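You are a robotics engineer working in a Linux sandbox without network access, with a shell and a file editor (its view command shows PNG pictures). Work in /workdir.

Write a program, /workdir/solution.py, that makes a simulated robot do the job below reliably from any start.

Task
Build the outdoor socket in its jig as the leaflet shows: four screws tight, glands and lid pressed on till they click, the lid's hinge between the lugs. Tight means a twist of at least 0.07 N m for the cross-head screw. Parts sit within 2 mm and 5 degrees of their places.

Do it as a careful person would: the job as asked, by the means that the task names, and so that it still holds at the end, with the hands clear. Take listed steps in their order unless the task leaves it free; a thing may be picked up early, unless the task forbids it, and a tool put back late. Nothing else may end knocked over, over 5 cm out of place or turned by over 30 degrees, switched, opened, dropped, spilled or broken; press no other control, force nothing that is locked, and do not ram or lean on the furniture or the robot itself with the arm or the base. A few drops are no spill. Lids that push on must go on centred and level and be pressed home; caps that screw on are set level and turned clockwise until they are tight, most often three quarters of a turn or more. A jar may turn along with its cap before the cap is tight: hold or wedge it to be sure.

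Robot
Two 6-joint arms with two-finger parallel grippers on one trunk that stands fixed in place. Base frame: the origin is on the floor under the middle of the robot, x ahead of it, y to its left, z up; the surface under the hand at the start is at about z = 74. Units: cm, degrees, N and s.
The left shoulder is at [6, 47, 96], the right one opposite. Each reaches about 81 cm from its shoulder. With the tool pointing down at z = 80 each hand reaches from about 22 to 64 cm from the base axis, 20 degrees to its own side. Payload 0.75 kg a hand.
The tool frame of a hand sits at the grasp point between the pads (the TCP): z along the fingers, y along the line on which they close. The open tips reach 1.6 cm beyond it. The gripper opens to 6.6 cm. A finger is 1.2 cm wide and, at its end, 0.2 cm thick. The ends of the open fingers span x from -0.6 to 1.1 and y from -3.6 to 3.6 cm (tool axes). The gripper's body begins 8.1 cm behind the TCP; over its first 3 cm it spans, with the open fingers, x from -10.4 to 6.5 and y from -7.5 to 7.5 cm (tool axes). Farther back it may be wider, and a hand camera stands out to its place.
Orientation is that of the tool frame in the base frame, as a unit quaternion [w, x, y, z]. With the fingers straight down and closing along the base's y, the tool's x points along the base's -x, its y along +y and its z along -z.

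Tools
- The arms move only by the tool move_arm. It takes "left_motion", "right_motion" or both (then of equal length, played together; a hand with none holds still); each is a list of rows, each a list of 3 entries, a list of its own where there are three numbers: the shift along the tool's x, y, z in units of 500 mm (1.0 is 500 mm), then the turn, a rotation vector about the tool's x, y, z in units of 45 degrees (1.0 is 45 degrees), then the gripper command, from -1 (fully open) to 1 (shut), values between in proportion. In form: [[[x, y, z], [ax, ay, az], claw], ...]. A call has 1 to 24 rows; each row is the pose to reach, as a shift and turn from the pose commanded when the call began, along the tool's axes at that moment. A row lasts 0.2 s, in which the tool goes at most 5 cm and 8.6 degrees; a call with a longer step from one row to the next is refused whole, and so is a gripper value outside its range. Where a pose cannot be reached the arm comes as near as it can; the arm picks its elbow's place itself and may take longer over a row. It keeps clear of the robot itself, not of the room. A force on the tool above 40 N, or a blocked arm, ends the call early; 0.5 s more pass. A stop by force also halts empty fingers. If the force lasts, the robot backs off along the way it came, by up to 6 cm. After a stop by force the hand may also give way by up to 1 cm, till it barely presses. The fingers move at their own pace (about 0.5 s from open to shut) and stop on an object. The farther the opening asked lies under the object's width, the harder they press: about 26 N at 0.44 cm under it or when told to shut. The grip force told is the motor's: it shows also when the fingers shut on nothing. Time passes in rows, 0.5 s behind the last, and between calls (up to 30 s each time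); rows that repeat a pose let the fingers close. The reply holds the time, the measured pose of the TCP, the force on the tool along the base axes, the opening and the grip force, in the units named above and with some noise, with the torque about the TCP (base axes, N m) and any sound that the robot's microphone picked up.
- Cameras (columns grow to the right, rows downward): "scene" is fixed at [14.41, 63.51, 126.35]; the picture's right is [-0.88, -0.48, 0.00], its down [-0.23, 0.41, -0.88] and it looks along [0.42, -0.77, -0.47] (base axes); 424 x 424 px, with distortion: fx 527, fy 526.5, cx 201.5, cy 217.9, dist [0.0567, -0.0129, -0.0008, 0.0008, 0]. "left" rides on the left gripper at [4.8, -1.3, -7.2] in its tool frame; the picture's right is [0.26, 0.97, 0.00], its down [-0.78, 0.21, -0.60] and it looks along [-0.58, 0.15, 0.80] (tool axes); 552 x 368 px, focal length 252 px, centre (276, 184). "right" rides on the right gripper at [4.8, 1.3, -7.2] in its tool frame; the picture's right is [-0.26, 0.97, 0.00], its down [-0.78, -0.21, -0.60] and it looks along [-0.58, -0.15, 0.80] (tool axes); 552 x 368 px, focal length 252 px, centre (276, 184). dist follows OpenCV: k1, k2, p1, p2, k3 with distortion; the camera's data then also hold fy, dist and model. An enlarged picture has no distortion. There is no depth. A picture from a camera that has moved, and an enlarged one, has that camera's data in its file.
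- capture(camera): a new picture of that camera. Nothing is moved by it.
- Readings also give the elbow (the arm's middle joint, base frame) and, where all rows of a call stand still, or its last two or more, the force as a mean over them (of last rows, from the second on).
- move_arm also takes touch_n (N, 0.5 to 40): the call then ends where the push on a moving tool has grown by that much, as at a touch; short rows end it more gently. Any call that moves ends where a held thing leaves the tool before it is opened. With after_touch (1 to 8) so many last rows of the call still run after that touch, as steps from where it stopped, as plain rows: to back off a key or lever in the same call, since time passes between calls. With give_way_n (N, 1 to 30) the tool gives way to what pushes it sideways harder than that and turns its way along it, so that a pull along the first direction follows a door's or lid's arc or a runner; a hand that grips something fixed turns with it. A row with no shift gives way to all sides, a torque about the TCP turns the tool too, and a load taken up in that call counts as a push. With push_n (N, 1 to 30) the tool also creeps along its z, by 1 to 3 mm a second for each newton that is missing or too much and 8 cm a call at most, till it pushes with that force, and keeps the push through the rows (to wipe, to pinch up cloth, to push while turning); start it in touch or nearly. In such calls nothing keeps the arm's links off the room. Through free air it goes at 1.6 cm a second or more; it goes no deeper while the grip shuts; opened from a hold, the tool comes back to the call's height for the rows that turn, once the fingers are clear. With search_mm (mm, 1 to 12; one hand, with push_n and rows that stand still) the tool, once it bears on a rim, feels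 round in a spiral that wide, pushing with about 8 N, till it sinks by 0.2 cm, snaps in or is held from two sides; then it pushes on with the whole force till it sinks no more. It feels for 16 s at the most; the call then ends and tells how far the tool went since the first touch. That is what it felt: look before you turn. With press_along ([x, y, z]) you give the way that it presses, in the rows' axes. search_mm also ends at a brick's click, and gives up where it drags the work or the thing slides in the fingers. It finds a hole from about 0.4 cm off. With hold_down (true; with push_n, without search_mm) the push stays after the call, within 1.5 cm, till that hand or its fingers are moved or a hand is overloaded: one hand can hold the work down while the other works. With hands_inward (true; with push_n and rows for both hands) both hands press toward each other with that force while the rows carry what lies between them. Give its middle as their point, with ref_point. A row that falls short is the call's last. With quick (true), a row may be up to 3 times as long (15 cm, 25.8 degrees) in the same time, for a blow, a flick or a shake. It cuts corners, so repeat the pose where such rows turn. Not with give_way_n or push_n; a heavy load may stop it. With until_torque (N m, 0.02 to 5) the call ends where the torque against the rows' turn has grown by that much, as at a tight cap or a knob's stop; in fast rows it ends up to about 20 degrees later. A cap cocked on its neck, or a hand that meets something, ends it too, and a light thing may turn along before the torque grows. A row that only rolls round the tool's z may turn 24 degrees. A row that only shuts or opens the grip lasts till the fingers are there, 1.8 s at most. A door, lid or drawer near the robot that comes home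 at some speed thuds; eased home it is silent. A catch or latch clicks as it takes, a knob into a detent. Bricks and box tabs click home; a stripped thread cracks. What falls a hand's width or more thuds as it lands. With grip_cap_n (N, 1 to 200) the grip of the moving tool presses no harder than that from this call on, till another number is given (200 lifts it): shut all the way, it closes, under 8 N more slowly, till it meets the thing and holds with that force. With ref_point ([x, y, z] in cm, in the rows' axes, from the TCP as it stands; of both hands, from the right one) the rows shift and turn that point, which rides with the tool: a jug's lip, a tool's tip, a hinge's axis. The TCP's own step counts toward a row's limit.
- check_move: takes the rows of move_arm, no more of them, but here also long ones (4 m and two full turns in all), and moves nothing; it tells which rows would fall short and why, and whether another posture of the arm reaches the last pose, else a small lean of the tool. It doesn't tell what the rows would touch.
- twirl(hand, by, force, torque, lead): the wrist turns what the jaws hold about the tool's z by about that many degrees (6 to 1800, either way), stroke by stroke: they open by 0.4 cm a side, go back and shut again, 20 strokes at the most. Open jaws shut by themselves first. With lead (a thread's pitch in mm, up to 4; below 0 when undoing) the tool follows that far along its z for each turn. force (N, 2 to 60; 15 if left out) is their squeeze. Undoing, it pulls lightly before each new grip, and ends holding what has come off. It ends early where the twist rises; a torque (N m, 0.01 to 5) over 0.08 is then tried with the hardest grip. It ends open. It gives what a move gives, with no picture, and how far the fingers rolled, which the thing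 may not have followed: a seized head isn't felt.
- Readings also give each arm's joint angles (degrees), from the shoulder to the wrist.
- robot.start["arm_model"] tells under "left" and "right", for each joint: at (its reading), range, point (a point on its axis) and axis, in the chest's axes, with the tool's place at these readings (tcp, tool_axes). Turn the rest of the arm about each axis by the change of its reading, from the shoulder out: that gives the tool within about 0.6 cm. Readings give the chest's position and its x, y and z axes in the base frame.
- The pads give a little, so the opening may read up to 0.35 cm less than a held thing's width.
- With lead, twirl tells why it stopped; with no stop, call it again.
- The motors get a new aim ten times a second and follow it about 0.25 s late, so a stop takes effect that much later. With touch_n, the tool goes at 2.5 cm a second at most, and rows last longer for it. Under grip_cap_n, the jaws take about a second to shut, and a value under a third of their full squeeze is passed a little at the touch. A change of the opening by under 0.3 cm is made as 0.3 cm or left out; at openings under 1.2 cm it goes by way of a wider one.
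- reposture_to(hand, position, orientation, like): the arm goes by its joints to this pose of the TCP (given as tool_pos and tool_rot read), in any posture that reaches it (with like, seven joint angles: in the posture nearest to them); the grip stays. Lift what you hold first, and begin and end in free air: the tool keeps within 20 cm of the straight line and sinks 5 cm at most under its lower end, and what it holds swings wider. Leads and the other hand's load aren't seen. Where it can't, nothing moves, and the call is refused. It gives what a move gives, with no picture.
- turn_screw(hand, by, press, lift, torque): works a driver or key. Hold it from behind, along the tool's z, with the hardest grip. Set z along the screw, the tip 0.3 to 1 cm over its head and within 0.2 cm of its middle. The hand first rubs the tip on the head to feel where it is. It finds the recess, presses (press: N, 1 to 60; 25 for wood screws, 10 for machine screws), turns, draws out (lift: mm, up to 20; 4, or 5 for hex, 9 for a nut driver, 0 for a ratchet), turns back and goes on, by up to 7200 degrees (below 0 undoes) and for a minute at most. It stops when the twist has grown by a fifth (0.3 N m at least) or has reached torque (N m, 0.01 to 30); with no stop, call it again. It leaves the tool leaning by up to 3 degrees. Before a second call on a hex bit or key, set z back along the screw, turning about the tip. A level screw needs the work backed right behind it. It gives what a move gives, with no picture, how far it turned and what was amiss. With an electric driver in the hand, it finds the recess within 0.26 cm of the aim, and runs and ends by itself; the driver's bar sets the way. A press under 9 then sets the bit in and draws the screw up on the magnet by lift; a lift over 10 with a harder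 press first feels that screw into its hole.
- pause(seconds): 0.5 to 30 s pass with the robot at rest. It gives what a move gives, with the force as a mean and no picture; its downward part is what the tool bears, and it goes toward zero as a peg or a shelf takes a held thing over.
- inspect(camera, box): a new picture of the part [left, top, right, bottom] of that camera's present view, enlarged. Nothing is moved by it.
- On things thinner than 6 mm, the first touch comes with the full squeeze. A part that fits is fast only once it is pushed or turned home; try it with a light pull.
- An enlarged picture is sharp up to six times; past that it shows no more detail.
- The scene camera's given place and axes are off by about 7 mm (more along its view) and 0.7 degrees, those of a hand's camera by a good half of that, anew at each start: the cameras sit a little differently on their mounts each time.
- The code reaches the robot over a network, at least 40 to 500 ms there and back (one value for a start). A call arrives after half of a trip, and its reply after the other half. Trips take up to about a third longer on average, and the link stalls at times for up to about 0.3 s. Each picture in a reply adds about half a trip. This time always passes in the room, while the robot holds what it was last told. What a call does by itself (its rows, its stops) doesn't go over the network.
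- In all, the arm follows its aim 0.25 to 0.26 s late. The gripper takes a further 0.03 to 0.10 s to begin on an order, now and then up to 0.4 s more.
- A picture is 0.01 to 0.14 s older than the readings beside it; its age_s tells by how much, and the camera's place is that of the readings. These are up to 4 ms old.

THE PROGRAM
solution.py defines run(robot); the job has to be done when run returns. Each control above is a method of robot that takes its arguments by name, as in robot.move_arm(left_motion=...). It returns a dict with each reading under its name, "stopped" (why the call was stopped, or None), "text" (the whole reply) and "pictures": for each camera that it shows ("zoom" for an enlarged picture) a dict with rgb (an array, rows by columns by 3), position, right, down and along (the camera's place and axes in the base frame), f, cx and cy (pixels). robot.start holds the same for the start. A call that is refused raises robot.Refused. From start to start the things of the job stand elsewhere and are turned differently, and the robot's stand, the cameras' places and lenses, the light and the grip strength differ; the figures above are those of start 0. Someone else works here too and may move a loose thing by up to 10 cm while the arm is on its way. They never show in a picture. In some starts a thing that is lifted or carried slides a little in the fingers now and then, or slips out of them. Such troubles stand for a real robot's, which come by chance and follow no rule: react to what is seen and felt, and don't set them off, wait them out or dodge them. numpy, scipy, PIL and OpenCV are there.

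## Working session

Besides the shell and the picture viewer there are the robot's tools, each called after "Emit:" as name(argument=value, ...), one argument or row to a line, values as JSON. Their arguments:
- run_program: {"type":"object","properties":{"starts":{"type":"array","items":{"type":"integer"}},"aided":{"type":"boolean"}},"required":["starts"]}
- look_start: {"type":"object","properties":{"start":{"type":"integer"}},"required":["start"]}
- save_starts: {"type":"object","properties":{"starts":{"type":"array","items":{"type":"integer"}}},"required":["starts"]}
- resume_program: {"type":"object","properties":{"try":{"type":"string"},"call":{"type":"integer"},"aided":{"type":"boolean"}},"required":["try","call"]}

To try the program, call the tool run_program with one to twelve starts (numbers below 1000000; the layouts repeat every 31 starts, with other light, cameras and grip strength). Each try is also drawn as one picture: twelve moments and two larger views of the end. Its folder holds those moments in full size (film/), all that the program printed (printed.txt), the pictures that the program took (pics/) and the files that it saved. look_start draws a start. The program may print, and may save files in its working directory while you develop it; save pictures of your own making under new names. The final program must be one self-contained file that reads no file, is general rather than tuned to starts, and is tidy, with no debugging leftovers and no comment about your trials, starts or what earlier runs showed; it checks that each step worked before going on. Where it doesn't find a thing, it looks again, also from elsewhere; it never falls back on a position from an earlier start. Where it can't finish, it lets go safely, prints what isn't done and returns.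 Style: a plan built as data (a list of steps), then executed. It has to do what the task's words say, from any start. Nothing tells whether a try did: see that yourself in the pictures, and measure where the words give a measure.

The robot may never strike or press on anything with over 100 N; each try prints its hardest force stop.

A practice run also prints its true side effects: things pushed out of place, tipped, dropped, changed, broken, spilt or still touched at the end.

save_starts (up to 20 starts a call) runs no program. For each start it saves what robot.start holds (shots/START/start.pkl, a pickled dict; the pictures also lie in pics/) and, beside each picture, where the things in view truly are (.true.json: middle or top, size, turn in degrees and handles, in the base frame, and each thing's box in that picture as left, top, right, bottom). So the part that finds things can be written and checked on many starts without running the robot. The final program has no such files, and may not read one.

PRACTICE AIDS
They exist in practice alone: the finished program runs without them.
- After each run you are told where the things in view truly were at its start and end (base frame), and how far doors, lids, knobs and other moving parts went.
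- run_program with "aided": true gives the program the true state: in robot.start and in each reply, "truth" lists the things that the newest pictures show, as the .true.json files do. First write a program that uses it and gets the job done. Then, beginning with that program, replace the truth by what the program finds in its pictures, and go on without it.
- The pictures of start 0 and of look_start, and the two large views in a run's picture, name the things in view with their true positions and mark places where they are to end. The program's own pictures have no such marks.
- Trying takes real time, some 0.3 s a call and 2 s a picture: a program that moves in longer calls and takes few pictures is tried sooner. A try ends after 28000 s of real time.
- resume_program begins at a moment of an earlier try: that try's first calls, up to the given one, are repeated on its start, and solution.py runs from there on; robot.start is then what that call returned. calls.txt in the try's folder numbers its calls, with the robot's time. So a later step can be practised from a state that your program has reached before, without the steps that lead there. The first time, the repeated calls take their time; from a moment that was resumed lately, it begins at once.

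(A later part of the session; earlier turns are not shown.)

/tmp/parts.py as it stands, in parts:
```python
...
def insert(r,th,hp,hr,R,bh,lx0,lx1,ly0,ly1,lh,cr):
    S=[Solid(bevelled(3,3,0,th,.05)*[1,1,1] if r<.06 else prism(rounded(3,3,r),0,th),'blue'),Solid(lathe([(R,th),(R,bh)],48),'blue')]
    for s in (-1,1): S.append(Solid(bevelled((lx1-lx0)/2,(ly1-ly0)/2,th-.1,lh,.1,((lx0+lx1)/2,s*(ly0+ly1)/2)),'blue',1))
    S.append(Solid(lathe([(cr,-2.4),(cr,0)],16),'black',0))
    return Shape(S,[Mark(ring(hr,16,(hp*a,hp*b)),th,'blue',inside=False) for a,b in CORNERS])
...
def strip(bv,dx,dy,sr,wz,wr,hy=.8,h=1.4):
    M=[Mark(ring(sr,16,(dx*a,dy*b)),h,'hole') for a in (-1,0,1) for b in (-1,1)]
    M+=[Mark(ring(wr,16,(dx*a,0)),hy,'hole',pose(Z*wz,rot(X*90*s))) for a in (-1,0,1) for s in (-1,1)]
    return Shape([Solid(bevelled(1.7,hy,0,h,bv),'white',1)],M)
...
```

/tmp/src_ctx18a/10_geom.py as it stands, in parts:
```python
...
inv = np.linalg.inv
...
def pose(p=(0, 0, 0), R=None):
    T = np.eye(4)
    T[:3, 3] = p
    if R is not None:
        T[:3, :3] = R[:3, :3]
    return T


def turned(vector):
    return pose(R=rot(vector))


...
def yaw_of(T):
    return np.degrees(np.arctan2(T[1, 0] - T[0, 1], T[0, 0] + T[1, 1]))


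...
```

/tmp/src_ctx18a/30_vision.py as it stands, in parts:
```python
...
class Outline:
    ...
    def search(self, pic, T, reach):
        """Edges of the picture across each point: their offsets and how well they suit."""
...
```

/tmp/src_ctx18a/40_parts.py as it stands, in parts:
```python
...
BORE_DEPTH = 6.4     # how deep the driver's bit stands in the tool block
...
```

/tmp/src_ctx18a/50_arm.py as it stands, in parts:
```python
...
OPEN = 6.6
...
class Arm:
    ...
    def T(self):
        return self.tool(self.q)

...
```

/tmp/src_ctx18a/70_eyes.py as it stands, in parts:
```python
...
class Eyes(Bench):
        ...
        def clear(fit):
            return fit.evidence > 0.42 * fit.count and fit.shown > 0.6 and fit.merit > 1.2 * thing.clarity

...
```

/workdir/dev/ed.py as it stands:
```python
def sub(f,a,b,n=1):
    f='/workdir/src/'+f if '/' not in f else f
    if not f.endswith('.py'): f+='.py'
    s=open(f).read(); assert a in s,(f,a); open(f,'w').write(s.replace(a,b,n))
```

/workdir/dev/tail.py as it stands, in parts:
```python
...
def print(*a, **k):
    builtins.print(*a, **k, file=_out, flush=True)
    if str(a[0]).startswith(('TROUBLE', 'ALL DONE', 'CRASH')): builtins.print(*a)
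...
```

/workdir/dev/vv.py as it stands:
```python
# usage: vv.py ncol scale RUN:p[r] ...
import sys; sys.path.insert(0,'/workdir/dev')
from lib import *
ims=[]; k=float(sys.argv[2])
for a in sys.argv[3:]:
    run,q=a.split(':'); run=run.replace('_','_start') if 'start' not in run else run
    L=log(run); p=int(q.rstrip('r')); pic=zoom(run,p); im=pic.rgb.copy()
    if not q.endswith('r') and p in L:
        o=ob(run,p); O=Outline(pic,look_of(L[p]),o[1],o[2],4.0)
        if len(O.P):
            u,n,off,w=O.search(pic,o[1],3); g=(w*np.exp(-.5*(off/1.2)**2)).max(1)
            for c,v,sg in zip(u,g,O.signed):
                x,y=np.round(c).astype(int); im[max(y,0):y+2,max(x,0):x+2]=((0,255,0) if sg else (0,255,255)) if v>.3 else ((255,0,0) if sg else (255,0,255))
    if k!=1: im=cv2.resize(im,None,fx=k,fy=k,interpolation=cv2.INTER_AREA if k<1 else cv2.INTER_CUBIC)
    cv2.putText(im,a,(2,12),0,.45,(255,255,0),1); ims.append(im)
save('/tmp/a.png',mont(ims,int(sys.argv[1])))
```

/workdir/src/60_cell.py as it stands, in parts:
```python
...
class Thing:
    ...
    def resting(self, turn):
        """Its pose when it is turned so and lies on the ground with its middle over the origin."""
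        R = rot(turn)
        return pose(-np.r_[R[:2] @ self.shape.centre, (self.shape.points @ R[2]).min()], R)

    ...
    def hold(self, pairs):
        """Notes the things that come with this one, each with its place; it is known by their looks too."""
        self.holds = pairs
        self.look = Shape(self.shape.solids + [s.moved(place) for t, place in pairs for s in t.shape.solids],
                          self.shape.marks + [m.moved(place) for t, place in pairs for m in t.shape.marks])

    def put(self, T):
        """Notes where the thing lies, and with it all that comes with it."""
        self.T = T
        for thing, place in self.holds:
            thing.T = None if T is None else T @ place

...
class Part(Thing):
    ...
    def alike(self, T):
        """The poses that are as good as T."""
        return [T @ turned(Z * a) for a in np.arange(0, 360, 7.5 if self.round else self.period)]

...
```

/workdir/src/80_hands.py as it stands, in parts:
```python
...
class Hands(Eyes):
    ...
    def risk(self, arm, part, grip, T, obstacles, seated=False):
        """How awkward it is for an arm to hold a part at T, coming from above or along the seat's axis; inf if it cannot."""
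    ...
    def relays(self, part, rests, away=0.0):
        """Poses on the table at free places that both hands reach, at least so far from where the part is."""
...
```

View /tmp/a.png

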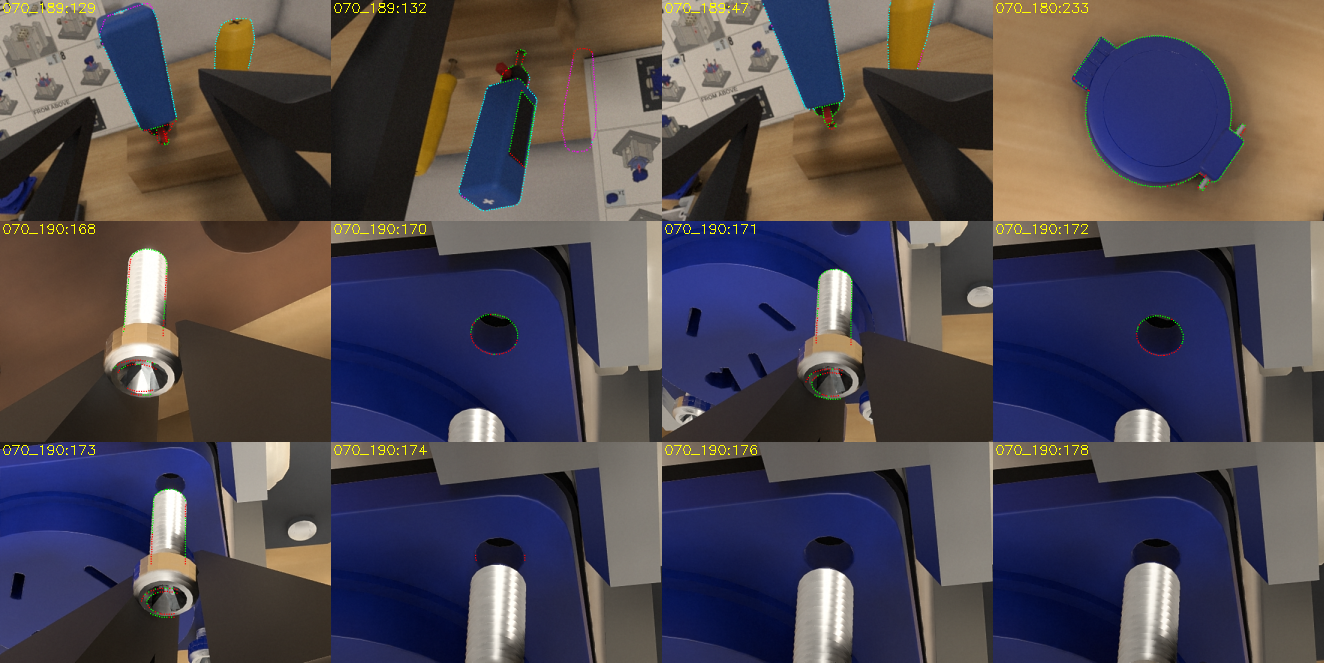

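```bash
cd /workdir; export OMP_NUM_THREADS=1 OPENBLAS_NUM_THREADS=1; cat > /tmp/p.py <<'E'
import sys; sys.path.insert(0,'/workdir/dev')
from ed import sub
sub('60_cell','''        self.span = OPEN - 0.22                # the most across which it may be pinched
''','''        self.span = 6.0                        # a pinch wider than this is a poor hold
''')
sub('60_cell','widths < self.span','widths < OPEN - 0.22')
sub('60_cell','''4 * max(widths[k] - 6, 0) + self.chance.uniform(0, 0.5)    # so that another one gets its turn if this one fails''','''4 * max(widths[k] - self.span, 0) + self.chance.uniform(0, 0.5)    # so that others get their turn''')
sub('60_cell','self.lid.span, self.lid.misfit = 5.6,','self.lid.span, self.lid.misfit = 5.4,')
sub('60_cell','''        self.hole.clarity, self.strip.misfit = 0.55, (0.25, 0.2, 4)''','''        self.driver.clarity, self.hole.clarity, self.strip.misfit = 0.5, 0.55, (0.25, 0.2, 4)''')
sub('70_eyes','if beside and not clear(fit):','if (beside or thing.losses > 2) and not clear(fit):')
sub('80_hands','''        poses = [T for relay in self.relays(part, part.rests) for T in part.alike(relay)[::1 + part.round]]
        for drop in (0, 0.8):
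            risks = [self.risk(arm, part, grip, pose(Z * drop) @ T, obstacles) + 3 * (1 - T[2, 2]) for T in poses]
''','''        for rests in (part.rests, [part.resting(0 * X)]):      # a screw may have to be stood on its tip and left to topple
            poses = [T for relay in self.relays(part, rests) for T in part.alike(relay)[::1 + part.round]]
            risks = [self.risk(arm, part, grip, T, obstacles) + 3 * (1 - T[2, 2]) for T in poses]
''')
sub('83_driver','''    home = None      # the heading with which the driver first stood in its block

''','')
sub('83_driver','''        if self.home is None:
            self.home = yaw_of(driver.T)
''','')
sub('85_job','self.home + np.arange(-15, 16, 3)','yaw_of(self.block.T) + np.arange(-15, 16, 3)')
sub('85_job','''        self.driver.hold([(self.block, inv(self.driver.T) @ self.block.T)])
''','')
sub('83_driver','''        self.search([driver])
''','''        self.search([driver])
        driver.put(driver.T @ turned(Z * 180 * (driver.T[0, 0] < 0)))      # its two sides look much alike
''')
sub('83_driver','''            driver.put(None)
''','''            driver.hold([(self.block, pose(Z * BORE_DEPTH))])
            driver.put(None)
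''')
E
python3 /tmp/p.py; python3 dev/vv.py 4 0.6 070_190:159r 070_190:161 070_190:165 070_190:166 070_190:167; python3 - <<'E'
import re,glob,numpy as np
v=[]
for f in glob.glob('/workdir/runs/0[67]*_start*/dev.txt'):
    on=False
    for l in open(f):
        if ' plan (' in l: on='screw' in l
        if '] pick' in l or 'jaws (0,' in l: on=False
        m=re.search(r'sees screw \d (\S+) n(\d+) reach (\S+) d \[(.*?)\]',l)
        if on and m and float(m[3])<0.6 and float(m[1])>.4: v.append(float(m[4].split()[2]))
print(len(v),np.percentile(v,[1,5,25,50,75,95,99]))
E
```

```text
414 [-0.1674 -0.09   -0.04   -0.01    0.02    0.09    0.3144]
```

View /tmp/a.png

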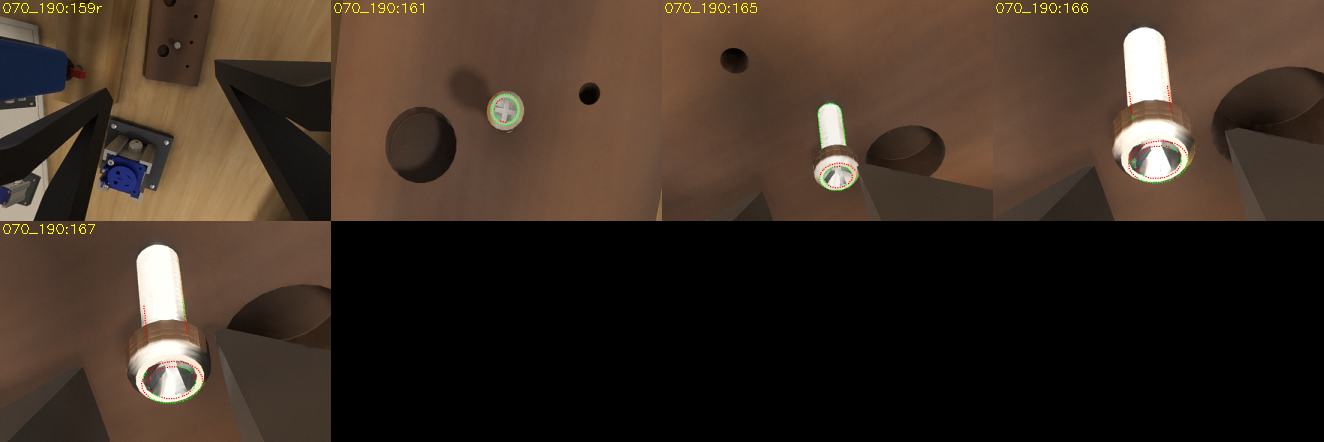

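```bash
cd /workdir && wc -l src/*.py && cat src/40_parts.py src/60_cell.py
```

```text
    97 src/10_geom.py
   144 src/20_shape.py
   232 src/30_vision.py
   140 src/40_parts.py
   353 src/50_arm.py
   363 src/60_cell.py
   335 src/70_eyes.py
   211 src/80_hands.py
   138 src/83_driver.py
   422 src/85_job.py
    21 src/88_plan.py
    22 src/90_run.py
  2478 total

# ---------------------------------------------------------------- the things

HOLE = 2.29          # the screw holes lie this far off both axes
BOX_HEIGHT = 5.0
POCKET = 0.76        # height of the rim of the pocket in the box
FLANGE = 5.6         # height of the insert's flange over the plate
GLAND_HEIGHT = 1.92  # of the gland holes' middle in the box
BORE_DEPTH = 6.4     # how deep the driver's bit stands in the tool block
PLATE = 75.4         # height of the jig's plate
GLAND_PLACES = [(2.05, y, 0) for y in (-3.5, 3.72)]                  # on the stand
SCREW_PLACES = [(-2.19, y, 0.9) for y in (5.5, 1.9, -1.7, -5.3)]


def make_jig():
    inner, outer, leg, top = 3.075, 3.83, 1.905, 5.61
    solids = [Solid(bevelled(6.16, 6.16, TABLE - PLATE - 0.1, 0, 0.15), 'slate', 1)]
    section = [(inner, 0), (outer, 0), (outer, top), (inner + 0.24, top), (inner, top - 0.52)]
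    for sx, sy in CORNERS:
        bolt = lathe([(0.465, 0), (0.38, 0.09), (0.14, 0.15)], 16, (sx * 5.14, sy * 5.14))
        wall = np.array([(a, b, z) for a, z in section for b in (leg, a)])
        solids += [Solid(bolt, 'bright', 1), Solid(wall * (sx, sy, 1), 'steel'),
                   Solid(wall[:, [1, 0, 2]] * (sx, sy, 1), 'steel')]
    return Shape(solids)


def make_box():
    inner, outline = 2.705, rounded(3, 3, 0.55)
    solids, marks, mouth = [Solid(prism(outline, 0, 0.3), 'white', 1)], [], []
    wall = np.vstack([outline[outline[:, 0] >= np.abs(outline[:, 1]) - 1e-6], [(inner, inner), (inner, -inner)]])
    arc = ring(0.44, 16, (HOLE, HOLE))[12:7:-1]
    boss = np.vstack([[(inner, HOLE - 0.44)], arc, [(HOLE - 0.44, inner)]])
    for k in range(4):
        F = turned(Z * 90 * k)
        solids.append(Solid(apply(F, prism(wall, 0, BOX_HEIGHT)), 'white', 1))
        solids.append(Solid(apply(F, prism(np.vstack([boss, [(inner, inner)]]), 0, BOX_HEIGHT)), 'white', 0))
        marks.append(Mark(ring(0.2, 16, (HOLE, HOLE)), BOX_HEIGHT, 'hole', F))
        mouth.append(boss @ F[:2, :2].T)
    solids.append(Solid(prism(rounded(2.0, 1.11), 0, POCKET), 'white', 0))
    marks += [Mark(np.vstack(mouth), BOX_HEIGHT, 'hole')] + [Mark(rounded(*r), POCKET, 'plain') for r in ((2.0, 1.11), (1.74, 0.82))]
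    for side in (-1, 1):
        F = pose(Z * GLAND_HEIGHT, rot(X * 90 * side))
        marks += [Mark(ring(0.97, 24), 3, 'plain', F), Mark(ring(0.97, 24), -inner, 'plain', F)]
    return Shape(solids, marks)


def make_strip():
    marks = [Mark(ring(0.244, 16, (1.1 * i, 0.4 * j)), 1.43, 'brass') for i in (-1, 0, 1) for j in (-1, 1)]
    marks += [Mark(ring(0.22, 16, (1.1 * i, 0)), 0.81, 'brass', pose(Z * 0.6, rot(X * 90 * j)))
              for i in (-1, 0, 1) for j in (-1, 1)]
    return Shape([Solid(bevelled(1.7, 0.8, 0, 1.4, 0.12), 'white', 1)], marks)


def make_gasket():
    holes = [ring(2.6, 48)] + [ring(0.287, 16, (HOLE * sx, HOLE * sy)) for sx, sy in CORNERS]
    return Shape([Solid(prism(rounded(3, 3, 0.59), 0, 0.2), 'black', 1)],
                 [Mark(h, 0.2, 'black', depth=0.2, inside=False) for h in holes])


def make_insert():
    """Its origin lies on the underside of the flange."""
    solids = [Solid(prism(rounded(3, 3, 0.6), 0, 0.4), 'blue'), Solid(lathe([(2.31, 0.4), (2.31, 1.11)], 48), 'blue'),
              Solid(lathe([(2.15, -0.9), (2.52, -0.45), (2.52, 0)]), 'black', 1),
              Solid(lathe([(1.85, -2.9), (2.15, -1.85), (2.15, -0.9)], 12), 'black', 0)]
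    solids += [Solid(bevelled(0.4, 0.16, 0.3, 1.5, 0.1, (2.8, 1.2 * s)), 'blue', 1) for s in (-1, 1)]
    marks = [Mark(ring(0.24, 16, (HOLE * sx, HOLE * sy)), 0, 'blue', face, inside=False)
             for sx, sy in CORNERS for face in (pose(Z * 0.4), turned(X * 180))]
    marks += [Mark(rounded(0.42, 0.1, 0.09), 1.11, 'hole', flat(x, y, 0, yaw))
              for x, y, yaw in ((0.42, 0, 0), (-0.965, 0.815, 30), (-0.965, -0.815, -30))]
    marks += [Mark(ring(0.28, 16, at), 2.9, 'brass', turned(X * 180)) for at in ring(1.26, 3, phase=60)]
    return Shape(solids, marks)


def make_lid():
    return Shape([Solid(lathe([(2.65, 0), (2.65, 0.8), (2.605, 0.905), (2.5, 0.95)], 48), 'blue', 1),
                  Solid(bevelled(0.42, 0.91, 0.37, 1.15, 0.12, (2.72, 0)), 'blue', 1),
                  Solid(bevelled(0.6, 0.87, 0.3, 0.74, 0.05, (-2.58, 0)), 'blue', 1),
                  Solid(apply(pose((2.81, 0, 0.75), rot(X * 90)), prism(ring(0.11, 12), -1.43, 1.43)), 'steel', 1)])


def make_gland():
    """Its origin lies on its shoulder; the thread points down."""
    flange = np.vstack([ring(1.185, 6, phase=a) for a in (-9, 9)])
    return Shape([Solid(lathe([(1.15, 0.37), (1.15, 0.87), (0.99, 1.145), (0.745, 1.345), (0.41, 1.39)]), 'white', 1),
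                  Solid(prism(flange, 0, 0.37), 'white', 1), Solid(lathe([(0.84, -1.0), (0.96, -0.88), (0.96, 0)], 24), 'white', 1)],
                 [Mark(ring(0.36, 20), 1.39, 'plain'), Mark(ring(0.295, 20), 1.33, 'plain', depth=2.2),
                  Mark(ring(0.7, 24), 1.0, 'hole', turned(X * 180))])


def make_screw():
    """Its origin lies on top of its head, whose side is a mirror and gives no outline."""
    return Shape([Solid(lathe([(0.46, -0.37), (0.46, -0.12), (0.366, 0)], 24), 'plain', 0),
                  Solid(lathe([(0.2, -1.98), (0.253, -1.93), (0.253, -0.37)], 24), 'bright', 1)],
                 [Mark(ring(0.366), 0, 'bright'), Mark(ring(0.285), 0, 'bright', inside=False)])


def make_lying_screw():
    """What shines of a screw that is seen from the side."""
    return Shape([Solid(lathe([(0.42, -0.37), (0.42, -0.12), (0.33, 0)], 24), 'bright', 1),
                  Solid(lathe([(0.15, -1.98), (0.2, -1.8), (0.2, -0.37)], 24), 'bright', 1)])


def make_driver():
    """Its origin is the tip of its bit."""
    solids = [Solid(bevelled(2.1, 2.06, 11.41, 22, 0.57), 'blue', 1),
              Solid(lathe([(0.7, 8.6), (1.49, 9.68), (1.49, 11.4)], 24), 'black', 1),
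              Solid(bevelled(1.57, 0.394, 10.11, 11.0, 0.1, (-1.57, 0)), 'red', 1),
              Solid(lathe([(0.08, 0), (0.29, 0.72), (0.29, 2.1)], 24), 'black', 1),
              Solid(lathe([(0.34, 2.1), (0.34, 8.6)], 24), 'black', 1)]
    return Shape(solids, [Mark(rounded(1.5, 3.09), 2.1, 'black', pose(Z * 15.9, rot(X * 90 * s))) for s in (-1, 1)])


def make_block():
    """The tool block with the hand driver in it, about the hole for the electric one."""
    handle = lathe([(1.0, 2.9), (1.48, 8.7), (1.5, 11.3), (1.1, 12.6)], 24, (0, -8.15))
    return Shape([Solid(prism(rounded(3.5, 9.5, 0, (0, -4.2)), -7, 0), 'wood', 0), Solid(handle, 'yellow', 1)],
                 [Mark(ring(0.55, 24), 0, 'hole')])


@functools.lru_cache(maxsize=8)
def make_fingers(opening):
    """The fingers in the tool's frame.  Only their straight front part gives an outline."""
    solids = []
    for s in (-1, 1):
        def section(back):
            return [(x, s * (opening / 2 + y), 1.6 - back) for x in (-0.11 - 0.36 * back, 0.86 + 0.205 * back)
                    for y in (0.1 * back, 0.23 + 0.432 * back)]
        root = [(x, s * (opening / 2 + y), z) for x, z in ((-2.7, -4.3), (2.9, -3.7), (2.9, -4.8), (2.1, -6.8), (-2.1, -6.8))
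                for y in (0.6, 2.7)]
        solids += [Solid(section(0) + section(3.6), 'black', 1), Solid(section(3.5) + root, 'black', 0)]
    return Shape(solids)


JIG, BOX, STRIP, GASKET, INSERT, LID = make_jig(), make_box(), make_strip(), make_gasket(), make_insert(), make_lid()
GLAND, SCREW, LYING_SCREW, DRIVER, BLOCK = make_gland(), make_screw(), make_lying_screw(), make_driver(), make_block()
BORE = Shape([Solid(prism(ring(0.55), -0.1, 0), 'wood', 0)], BLOCK.marks)
SCREW_HOLE = Shape([Solid(prism(ring(0.24), -0.1, 0), 'blue', 0)], [Mark(ring(0.24, 24), 0, 'blue', inside=False)])
STAND = Shape([Solid(prism(rounded(4.5, 8.5), -1.3, 0), 'brown', 1)])
REST = Shape([Solid(prism(rounded(4, 2), -1.3, -1.0), 'wood', 0)] +
             [Solid(prism(rounded(0.4, 1.9, 0, (x, 0)), -1.0, 0), 'wood', 0) for x in (-2.7, 2.7)])

# ---------------------------------------------------------------- the bench

LEANS = (0, 8, 15, 22, 29, 36, 44, 52)
SURE = 0.62      # share of its outline that a thing must show


class Thing:
    """Something on the bench.  `height` is that of its origin where it is first found.

    It looks the same again after a turn by `period`; 0 stands for any turn.
    `tumbles` are the turns into the poses in which it may lie after a fall; `sunk` are poses in a hole of the stand.
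    """

    def __init__(self, name, shape, height, colour=None, period=360, tumbles=()):
        self.name, self.shape, self.height = name, shape, height
        self.colour, self.period = colour, period
        self.radius = norm(shape.points - shape.centre, axis=1).max()
        self.T = self.last_seen = None
        self.fixed = self.fallen = self.askew = False
        self.pad, self.focus, self.sunk = 0.0, shape.points, []
        self.clarity, self.losses = SURE, 0
        self.hold([])
        self.skin = np.vstack([np.linspace(s.a, s.b, 9).reshape(-1, 3) for s in shape.solids])
        self.spots = self.skin[np.unique((self.skin / min(1.5, self.radius / 2)).round(), axis=0, return_index=True)[1]]
        self.rests = [self.resting(turn) for turn in tumbles]

    def resting(self, turn):
        """Its pose when it is turned so and lies on the ground with its middle over the origin."""
        R = rot(turn)
        return pose(-np.r_[R[:2] @ self.shape.centre, (self.shape.points @ R[2]).min()], R)

    @property
    def sure(self):
        """The share of its outline that it must show: less each time that it is lost."""
        return max(self.clarity * 0.85 ** self.losses, 0.32)

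    @property
    def middle(self):
        return apply(self.T, self.shape.centre)

    @property
    def up(self):
        """The vertical in the thing's own axes."""
        return self.T[2, :3]

    @property
    def tumbled(self):
        return self.up[2] < 0.9

    @property
    def heights(self):
        return apply(self.T, self.shape.points)[:, 2]

    def spun(self, T, angles):
        """The pose T turned about the vertical through the thing's middle."""
        return [T @ pose(self.shape.centre, rot(T[2, :3] * a)) @ pose(-self.shape.centre) for a in angles]

    def facings(self, T, step):
        """The pose T turned about the vertical in all the ways that look different."""
        return self.spun(T, np.arange(0, (self.period or 1) if abs(T[2, 2]) > 0.9 else 360, step))

    def hold(self, pairs):
        """Notes the things that come with this one, each with its place; it is known by their looks too."""
        self.holds = pairs
        self.look = Shape(self.shape.solids + [s.moved(place) for t, place in pairs for s in t.shape.solids],
                          self.shape.marks + [m.moved(place) for t, place in pairs for m in t.shape.marks])

    def put(self, T):
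        """Notes where the thing lies, and with it all that comes with it."""
        self.T = T
        for thing, place in self.holds:
            thing.T = None if T is None else T @ place

    def lose(self, fallen=False):
        self.last_seen, self.fixed = np.r_[self.middle[:2], TABLE + 1], False
        self.fallen |= fallen and bool(self.rests)
        self.losses += 1
        self.put(None)


class Grip:
    """A way to hold a part: the fingers' ends meet it at height z, `ahead` and `aside` of its axis.

    The fingers come with `opening`.  At the seat they let go with `loose`, from `drop` above it.
    In a `rough` grip the part may turn till it is `least` wide.
    """

    def __init__(self, width, opening, z, heading, lean, flipped, ahead, aside, cost):
        R = pointing(heading, lean) @ rot(Z * 180 * flipped)
        self.T = pose(rot(Z * heading) @ (ahead, aside, z) - R @ TIP, R)
        self.width, self.opening, self.lean, self.flipped = width, opening, lean, flipped
        self.loose, self.drop, self.drop_cost = opening, 0.0, 0.0
        self.least, self.rough = max(width - 0.5, width / 2), False
        self.cost = cost + lean / 60 + 0.12 * ahead


def grips(width, opening, z, headings, leans, aheads=(0,), asides=(0,), plain=0.0, cost=0.0):
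    """All of these grips.  `plain` is the further cost of a hand whose camera is on the robot's side."""
    return [Grip(width, opening, z, heading, lean, flipped, ahead, aside, cost + (not flipped) * plain)
            for heading in headings for lean in leans for flipped in (True, False) for ahead in aheads
            for aside in asides if ahead <= lean / 9]


def past(solids, ways):
    """The grips whose fingers keep off these solids of the part while they shut."""
    shape = Shape(solids)
    return [g for g in ways if all(shape.distance(apply(g.T, hand_cloud(opening, 1)[:, :3])).min() > 0.3
                                   for opening in (g.width, (g.width + g.opening) / 2, g.opening))]


class Part(Thing):
    """A part of the socket.  `seat` is its place in the jig; it comes there along its axis from `lift` away.

    `waists` are heights on its axis about which it may be pinched from any side; the second serves when it is upside down.
    """

    def __init__(self, name, shape, height, colour, period, tumbles, seat, lift, ways, waists, squeeze=200, gap=0.15):
        super().__init__(name, shape, height, colour, period, tumbles)
        self.seat, self.lift, self.grips, self.waists, self.squeeze, self.gap = seat, lift, ways, waists, squeeze, gap
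        self.round = shape in (GLAND, SCREW)
        self.misfit = (0.2, 0.25, 3.0)         # how far it may seem off its seat: across, in height and turned
        self.span = 6.0                        # a pinch wider than this is a poor hold
        self.chance = np.random.default_rng(0)

    def alike(self, T):
        """The poses that are as good as T."""
        return [T @ turned(Z * a) for a in np.arange(0, 360, 7.5 if self.round else self.period)]

    def ease(self, play, drops=(0.0,), gap=0.12, cost=0.0):
        """Has the fingers open by no more than `play` at the seat, and stop where they are still `gap` off the box."""
        for grip in self.grips:
            grip.loose = grip.width + play
            cloud = apply(grip.T, np.vstack([hand_cloud(w, 1)[:, :3] for w in (grip.width, grip.loose)]))
            grip.drop = next((d for d in drops if BOX.distance(apply(self.seat, cloud + Z * d)).min() > gap), drops[-1])
            grip.drop_cost = cost * (grip.drop ** 2 - drops[0] ** 2)

    def pinches(self, waist):
        """Grips on whatever stands out most at a waist as the part lies now.  They only serve to move it."""
        axis = min(self.T[:3, :3].T, key=lambda a: abs(a[2]))
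        frame = inv(self.T) @ flat(*apply(self.T, Z * waist), math.degrees(math.atan2(axis[1], axis[0])))
        points, found = apply(inv(frame), self.skin), []
        for lean, flipped in itertools.product(LEANS[::2] + LEANS[-1:], (True, False)):
            z, ahead, sides = max(points[:, 2].min() + 0.1 + lean / 130, -0.15), min(lean / 80, 0.4), []
            for heading in range(0, 360, 15):
                x, y, depth = apply(inv(Grip(0, 0, z, heading, lean, flipped, ahead, 0, 0).T), points).T
                back = TIP[2] - depth
                caught = (back > -0.08) & (x > -0.25 - 0.36 * back) & (x < 1.0 + 0.205 * back)
                sides.append([(y * s * (-1) ** flipped - 0.1 * np.maximum(back, 0))[caught].max() for s in (1, -1)])
            widths = np.sum(sides, 1)
            for k in np.nonzero(widths < OPEN - 0.22)[0]:
                grip = Grip(widths[k], min(widths[k] + 1.2, OPEN), z, 15 * k, lean, flipped, ahead, (sides[k][0] - sides[k][1]) / 2, 1)
                grip.T = frame @ grip.T
                grip.rough = bool(k % 6 or widths[k] > min(widths[k - 1], widths[k + 1]) + 0.05)
                if grip.rough or self.round:
                    grip.least = max(widths.min() - 1.5, 0.3)
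                    grip.cost += grip.rough + 0.7 * (widths[k] - widths.min())
                grip.cost += 4 * max(widths[k] - self.span, 0) + self.chance.uniform(0, 0.5)    # so that others get their turn
                found.append(grip)
        return found


@functools.lru_cache(maxsize=32)
def hand_cloud(opening, sign):
    """Balls (x, y, z, radius) that cover the gripper, in the tool's frame."""
    balls = []
    for back in np.r_[0:4.6:0.3, 5, 5.8, 7]:
        xs = np.linspace(max(-0.11 - 0.36 * back, -2.8), 0.86 + 0.205 * back + 0.8 * (back > 4.6), 3)
        ys = np.linspace(min(0.1 * back, 0.6), min(0.23 + 0.432 * back, 2.7), 2 + (back > 1.5))
        balls += [(x, s * (opening / 2 + y), 1.6 - back, 0) for x in xs for s in (-1, 1) for y in ys]
    balls += [(x, y, z, 0.8) for x in (-1.6, 2.4) for y in np.linspace(-7, 7, 11) for z in (-7.4, -8.8)]
    balls += [(x, y, z, 1.0) for x, z in ((-6, -8.9), (-7.9, -8.9), (-9.7, -8.9), (-10.6, -10.6), (-10, -12.8), (-7, -12.8))
              for y in (-2, 0, 2)]
    balls += [(-1, 0, z, 4.2) for z in (-11.5, -14.5, -17.5, -20)] + [(5, 1.3 * sign, -7.7, 2.0)]
    return np.array(balls)


class Bench:
    """The two arms among the things, and how they get about without touching any."""

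    def __init__(self, robot):
        self.robot = robot
        self.left, self.right = self.arms = Arm(robot, 'left'), Arm(robot, 'right')
        sides, around = (0, 90, 180, 270), range(0, 360, 10)
        faces = [0 * X, 90 * X, 90 * Y, 180 * X]
        self.jig = Thing('jig', JIG, PLATE, 'dark', 90)
        self.stand = Thing('stand', STAND, TABLE + 1.3, 'brown')
        self.driver = Thing('electric driver', DRIVER, TABLE + 0.6, 'blue')
        self.driver.pad, self.driver.focus, self.driver.lift = 0.4, DRIVER.points[DRIVER.points[:, 2] < 12], BORE_DEPTH + 1
        self.block = Thing('tool block', BLOCK, TABLE + 7)
        self.bore = Thing('hole in the tool block', BORE, TABLE + 7, period=0)
        self.hole = Thing('screw hole', SCREW_HOLE, PLATE + FLANGE, period=0)
        self.rest = Thing('gasket rest', REST, TABLE + 1.3)
        self.rest.pad = 0.15
        self.box = Part('box', BOX, TABLE, 'white', 180, faces, np.eye(4), 7.2,
                        grips(6.0, OPEN, 3.9, sides, LEANS, (0, 0.8), plain=0.6) +
                        grips(6.0, OPEN, 4.3, sides, (29, 33, 36, 40), (0.8, 1.2), plain=0.6, cost=0.5), (3.8, 1.2), gap=0.1)
        self.strip = Part('terminal strip', STRIP, TABLE, 'white', 180, faces, pose(Z * 0.3), 6.5,
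                          grips(1.5, 2.8, 1.17, (0, 180), LEANS + (12, 18, 25), (0, 0.7, 1.0, 1.3), plain=0.3) +
                          grips(3.4, 4.6, 0.6, (90, 270), LEANS, cost=1.0), (0.9,), gap=0.0)
        nut = [g for z, cost in ((0.6, 0), (0.72, 0.6), (0.84, 1.6))
               for g in grips(2.28, 3.0, z, (0,), (30, 37, 44, 51, 58, 64), (0.13,), cost=cost)]
        self.glands = [Part(side + ' gland', GLAND, TABLE + 1.3, 'white', 60, np.outer((0, 69, 91, 136, 180), X),
                            pose((0, 3 * s, GLAND_HEIGHT), rot(X * -90 * s)), 2.2, nut, (0.6,), gap=0.05)
                       for side, s in (('right', -1), ('left', 1))]
        self.gasket = Part('gasket', GASKET, TABLE + 1.3, 'dark', 90, faces[:1], pose(Z * BOX_HEIGHT), 2.5,
                           grips(0.42, 1.5, -0.15, sides, LEANS, asides=(-2.8, 2.8), plain=0.3), (), 10)
        self.insert = Part('insert', INSERT, TABLE + 2.9, 'blue', 360, [0 * X, 71 * X, -71 * X, 71 * Y, -71 * Y, 180 * X],
                           pose(Z * (BOX_HEIGHT + 0.2)), 4.8,
                           past(INSERT.solids[-2:], grips(4.62, 5.8, 0.75, around, LEANS, plain=0.3)), (1.0, -0.7))
        self.lid = Part('lid', LID, TABLE, 'blue', 360, [0 * X, 180 * X, 70 * Y, -70 * Y], pose(Z * FLANGE), 3.0,
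                        past(LID.solids[1:], grips(5.3, OPEN, 0.35, around, LEANS, plain=0.3)), (0.55,), gap=0.0)
        head = [g for z, cost in ((-0.4, 0), (-0.3, 0.8)) for g in grips(0.9, 1.6, z, (0,), LEANS[1:], cost=cost) if not g.flipped]
        self.screws = [Part('screw %d' % (k + 1), SCREW, TABLE + 2.2, 'white', 0, [81 * X],
                            pose((HOLE * sx, HOLE * sy, FLANGE + 0.8)), 2.6, head, (-0.3,), 12, gap=0.02)
                       for k, (sx, sy) in enumerate([(1, 1), (1, -1), (-1, 1), (-1, -1)])]
        self.strip.ease(0.45, np.arange(0.65, 4, 0.05), 0.1, cost=2)
        self.gasket.ease(1.0, np.arange(0.2, 1, 0.05), cost=8)
        self.glands[0].ease(0.35)
        self.screws[0].ease(0.4, (0.4,))
        self.driver.clarity, self.hole.clarity, self.strip.misfit = 0.5, 0.55, (0.25, 0.2, 4)
        self.lid.span, self.lid.misfit = 5.4, (0.25, 0.4, 9)
        for screw in self.screws:
            screw.clarity, screw.misfit = 0.4, (0.25, 0.3, 20)
        self.stand.hold([(t, pose(p)) for t, p in zip(self.glands + self.screws, GLAND_PLACES + SCREW_PLACES)])
        for part, place in self.stand.holds:
            part.sunk = [pose(Z * place[2, 3])]
        self.driver.hold([(self.block, pose(Z * BORE_DEPTH))])
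        self.bore.holds = [(self.block, np.eye(4))]
        self.gasket.hold([(self.rest, np.eye(4))])
        self.things = [self.jig, self.stand, self.driver, self.box, self.insert, self.lid, self.gasket, self.strip,
                       *self.glands, *self.screws, self.block, self.rest]

    def other(self, arm):
        return self.left if arm is self.right else self.right

    def placed(self, *but):
        """The things that are known to lie somewhere."""
        return [t for t in self.things if t.T is not None and t not in but and all(t is not arm.held for arm in self.arms)]

    @staticmethod
    def balls(arm, q, opening, carried=True):
        T, (_, _, elbow, wrist, _, _), _ = arm.true_links(q)
        cloud = hand_cloud(round(opening, 1), arm.sign)
        parts = [np.c_[apply(T, cloud[:, :3]), cloud[:, 3]], np.c_[np.linspace(wrist, elbow, 7)[1:], np.full(6, 4.5)]]
        if carried and arm.held:
            parts.append(np.c_[apply(T @ arm.grip, arm.held.spots), np.full(len(arm.held.spots), 0.3)])
        return np.vstack(parts)

    @staticmethod
    def room(balls, obstacles, tips=True):
        """The least gap between the balls and the table, the back of the bench, the trunk or an obstacle."""
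        P, r = balls[:, :3], balls[:, 3]
        low = P[:, 2] - TABLE - r + (not tips) * (r == 0) * 5
        back, trunk = BACK + 0.3 * (P[:, 2] - TABLE) - P[:, 0] - r, (P[:, ::2] - TRUNK).max(1) - r
        gap = min(low.min(), back.min(), trunk.min(), 5.0)
        for thing in obstacles:
            near = norm(P - thing.middle, axis=1) < thing.radius + thing.pad + r + max(gap, 0)
            if near.any():
                gap = min(gap, (thing.shape.distance(apply(inv(thing.T), P[near])) - r[near]).min() - thing.pad)
        return gap

    def crowding(self, arm, path, margin, limit):
        """By how much the arm comes nearer to anything than `margin` (less at both ends); counted up to `limit`."""
        obstacles = self.placed()
        other = self.other(arm)
        theirs = cKDTree(self.balls(other, other.q, other.width)[:, :3])

        def gap(q):
            balls = self.balls(arm, q, arm.width)
            return min(self.room(balls, obstacles), (theirs.query(balls[::4, :3])[0] - balls[::4, 3]).min() - 6)

        ends = [(q, gap(q)) for q in (path[0], path[-1])]
        worst = 0.0
        for q in path[1:-1:3] + path[2:-1:3] + path[3:-1:3]:
            worst = max(worst, min([margin] + [g - 0.25 + 0.08 * np.abs(q - end).max() for end, g in ends]) - gap(q))
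            if worst > limit:
                break
        return worst

    @staticmethod
    def leg(start, end):
        """Joint angles from one posture to another.  The forearm does not roll while the wrist is nearly straight."""
        count = int(np.abs((end - start) * (1, 1, 0.7, 0.4, 0.4, 0.3)).max() / 1.6) + 1
        path = np.linspace(start, end, count + 1)[1:]
        share = np.cumsum(np.clip(np.abs(path[:, 4]) - 12, 0.01, 12))
        path[:, 3::2] = start[3::2] + np.outer(share / share[-1], (end - start)[3::2])
        return list(path)

    def paths(self, arm, goal, margin):
        """Paths of joint angles to a posture: those with room to spare, and after them the least narrow ones."""
        narrow, limit = [], 0.5
        for route in self.routes(arm, goal):
            if any(q is None for q in route):
                continue
            path = [arm.q]
            for q in route:
                path += self.leg(path[-1], q)
            lack = self.crowding(arm, path, margin, limit)
            if lack == 0:
                yield path
            elif lack < limit:
                narrow, limit = [path] + narrow, lack
        yield from narrow

    def exits(self, arm, q):
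        """Postures a short straight way off this one, first those that have most room on the way."""
        T, obstacles, found = arm.tool(q), self.placed(), []
        for way in [-T[:3, 2], *unit(np.array([w for w in itertools.product((0, -1, 1), (0, -1, 1), (1, 0)) if any(w)]))]:
            stops = [(arm.solve if way[2] < 1 else arm.nearest)(pose(way * d) @ T, q) for d in (0.6, 1.2, 2.5, 4)]
            if all(p is not None and np.abs(p - q).max() < 45 for p in stops):
                gaps = [min(self.room(self.balls(arm, p, arm.width), obstacles), 2.5) for p in stops]
                found.append((np.dot(gaps, (4, 2, 1, 1)) + 0.3 * way[2], stops[-1]))
        return [p for _, p in sorted(found, key=lambda f: -f[0])] or [q]

    def routes(self, arm, goal):
        """Ways to a posture, the plainest first: each is a list of postures to pass."""
        def raised(q, reach):
            T = arm.tool(q)
            inward = unit((arm.shoulder - T[:3, 3]) * (1, 1, 0))
            return arm.solve(pose((Z * draw.uniform(0, 1) + inward * draw.uniform(0, 0.7)) * reach) @ T, q)

        yield [goal]
        ends, draw = [self.exits(arm, q) for q in (arm.q, goal)], np.random.default_rng(0)
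        yield [ends[0][0], ends[1][0], goal]
        for k in range(400):
            first, last = (exits[min(draw.geometric(0.5), len(exits)) - 1] for exits in ends)
            middle = [raised(q, min(4 + k / 3, 22)) for q in (first, last)]
            if k > 50 and k % 2:
                via = (first + last) / 2 + draw.normal(size=6) * (15, 15, 15, 35, 25, 35) - (0, 18, 0, 0, 0, 0)
                middle.insert(1, np.clip(via, JOINT_LOW + 5, JOINT_HIGH - 5))
            yield [first, *middle, last, goal]

    def travel(self, arm, T, *onward, margin=2.0):
        """Takes the hand through free air to a posture, or to a pose from which it can go `onward` to others."""
        way = [T] if np.ndim(T) == 1 else arm.through([T, *onward])
        if way is None:
            raise Trouble('the %s arm does not reach where it should' % arm.side)
        other = self.other(arm)
        if norm(np.linspace(arm.T, arm.tool(way[0]), 6)[1:, :3, 3] - other.T[:3, 3], axis=1).min() < 32 and not other.held:
            self.park(other)
        self.transit(arm, way[0], margin)

    def transit(self, arm, goal, margin):
        for path in itertools.islice(self.paths(arm, goal, margin), 12):
            if arm.allowed(path[1:]):
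                stopped = arm.follow(path[1:2] + path[2:-3:2] + path[max(len(path) - 3, 2):], rest=2)
                if stopped:
                    raise Trouble('the %s arm was stopped on its way: %s' % (arm.side, stopped))
                return
        raise Trouble('there is no free way for the %s arm' % arm.side)

    def open_hand(self, arm, opening):
        """Sets the opening of an empty hand, after backing off from whatever its fingers would meet."""
        for _ in range(3):
            if self.room(self.balls(arm, arm.q, opening), self.placed()) < 0.3:
                arm.follow(self.leg(arm.q, self.exits(arm, arm.q)[0]), rest=2)
        arm.jaws(opening)

    def park(self, arm):
        T = pose((28, -30 * arm.sign, 106), pointing(20 * arm.sign, 5))
        if norm(arm.off(T)) > 4:
            self.transit(arm, arm.solve(T), 2.0)
```

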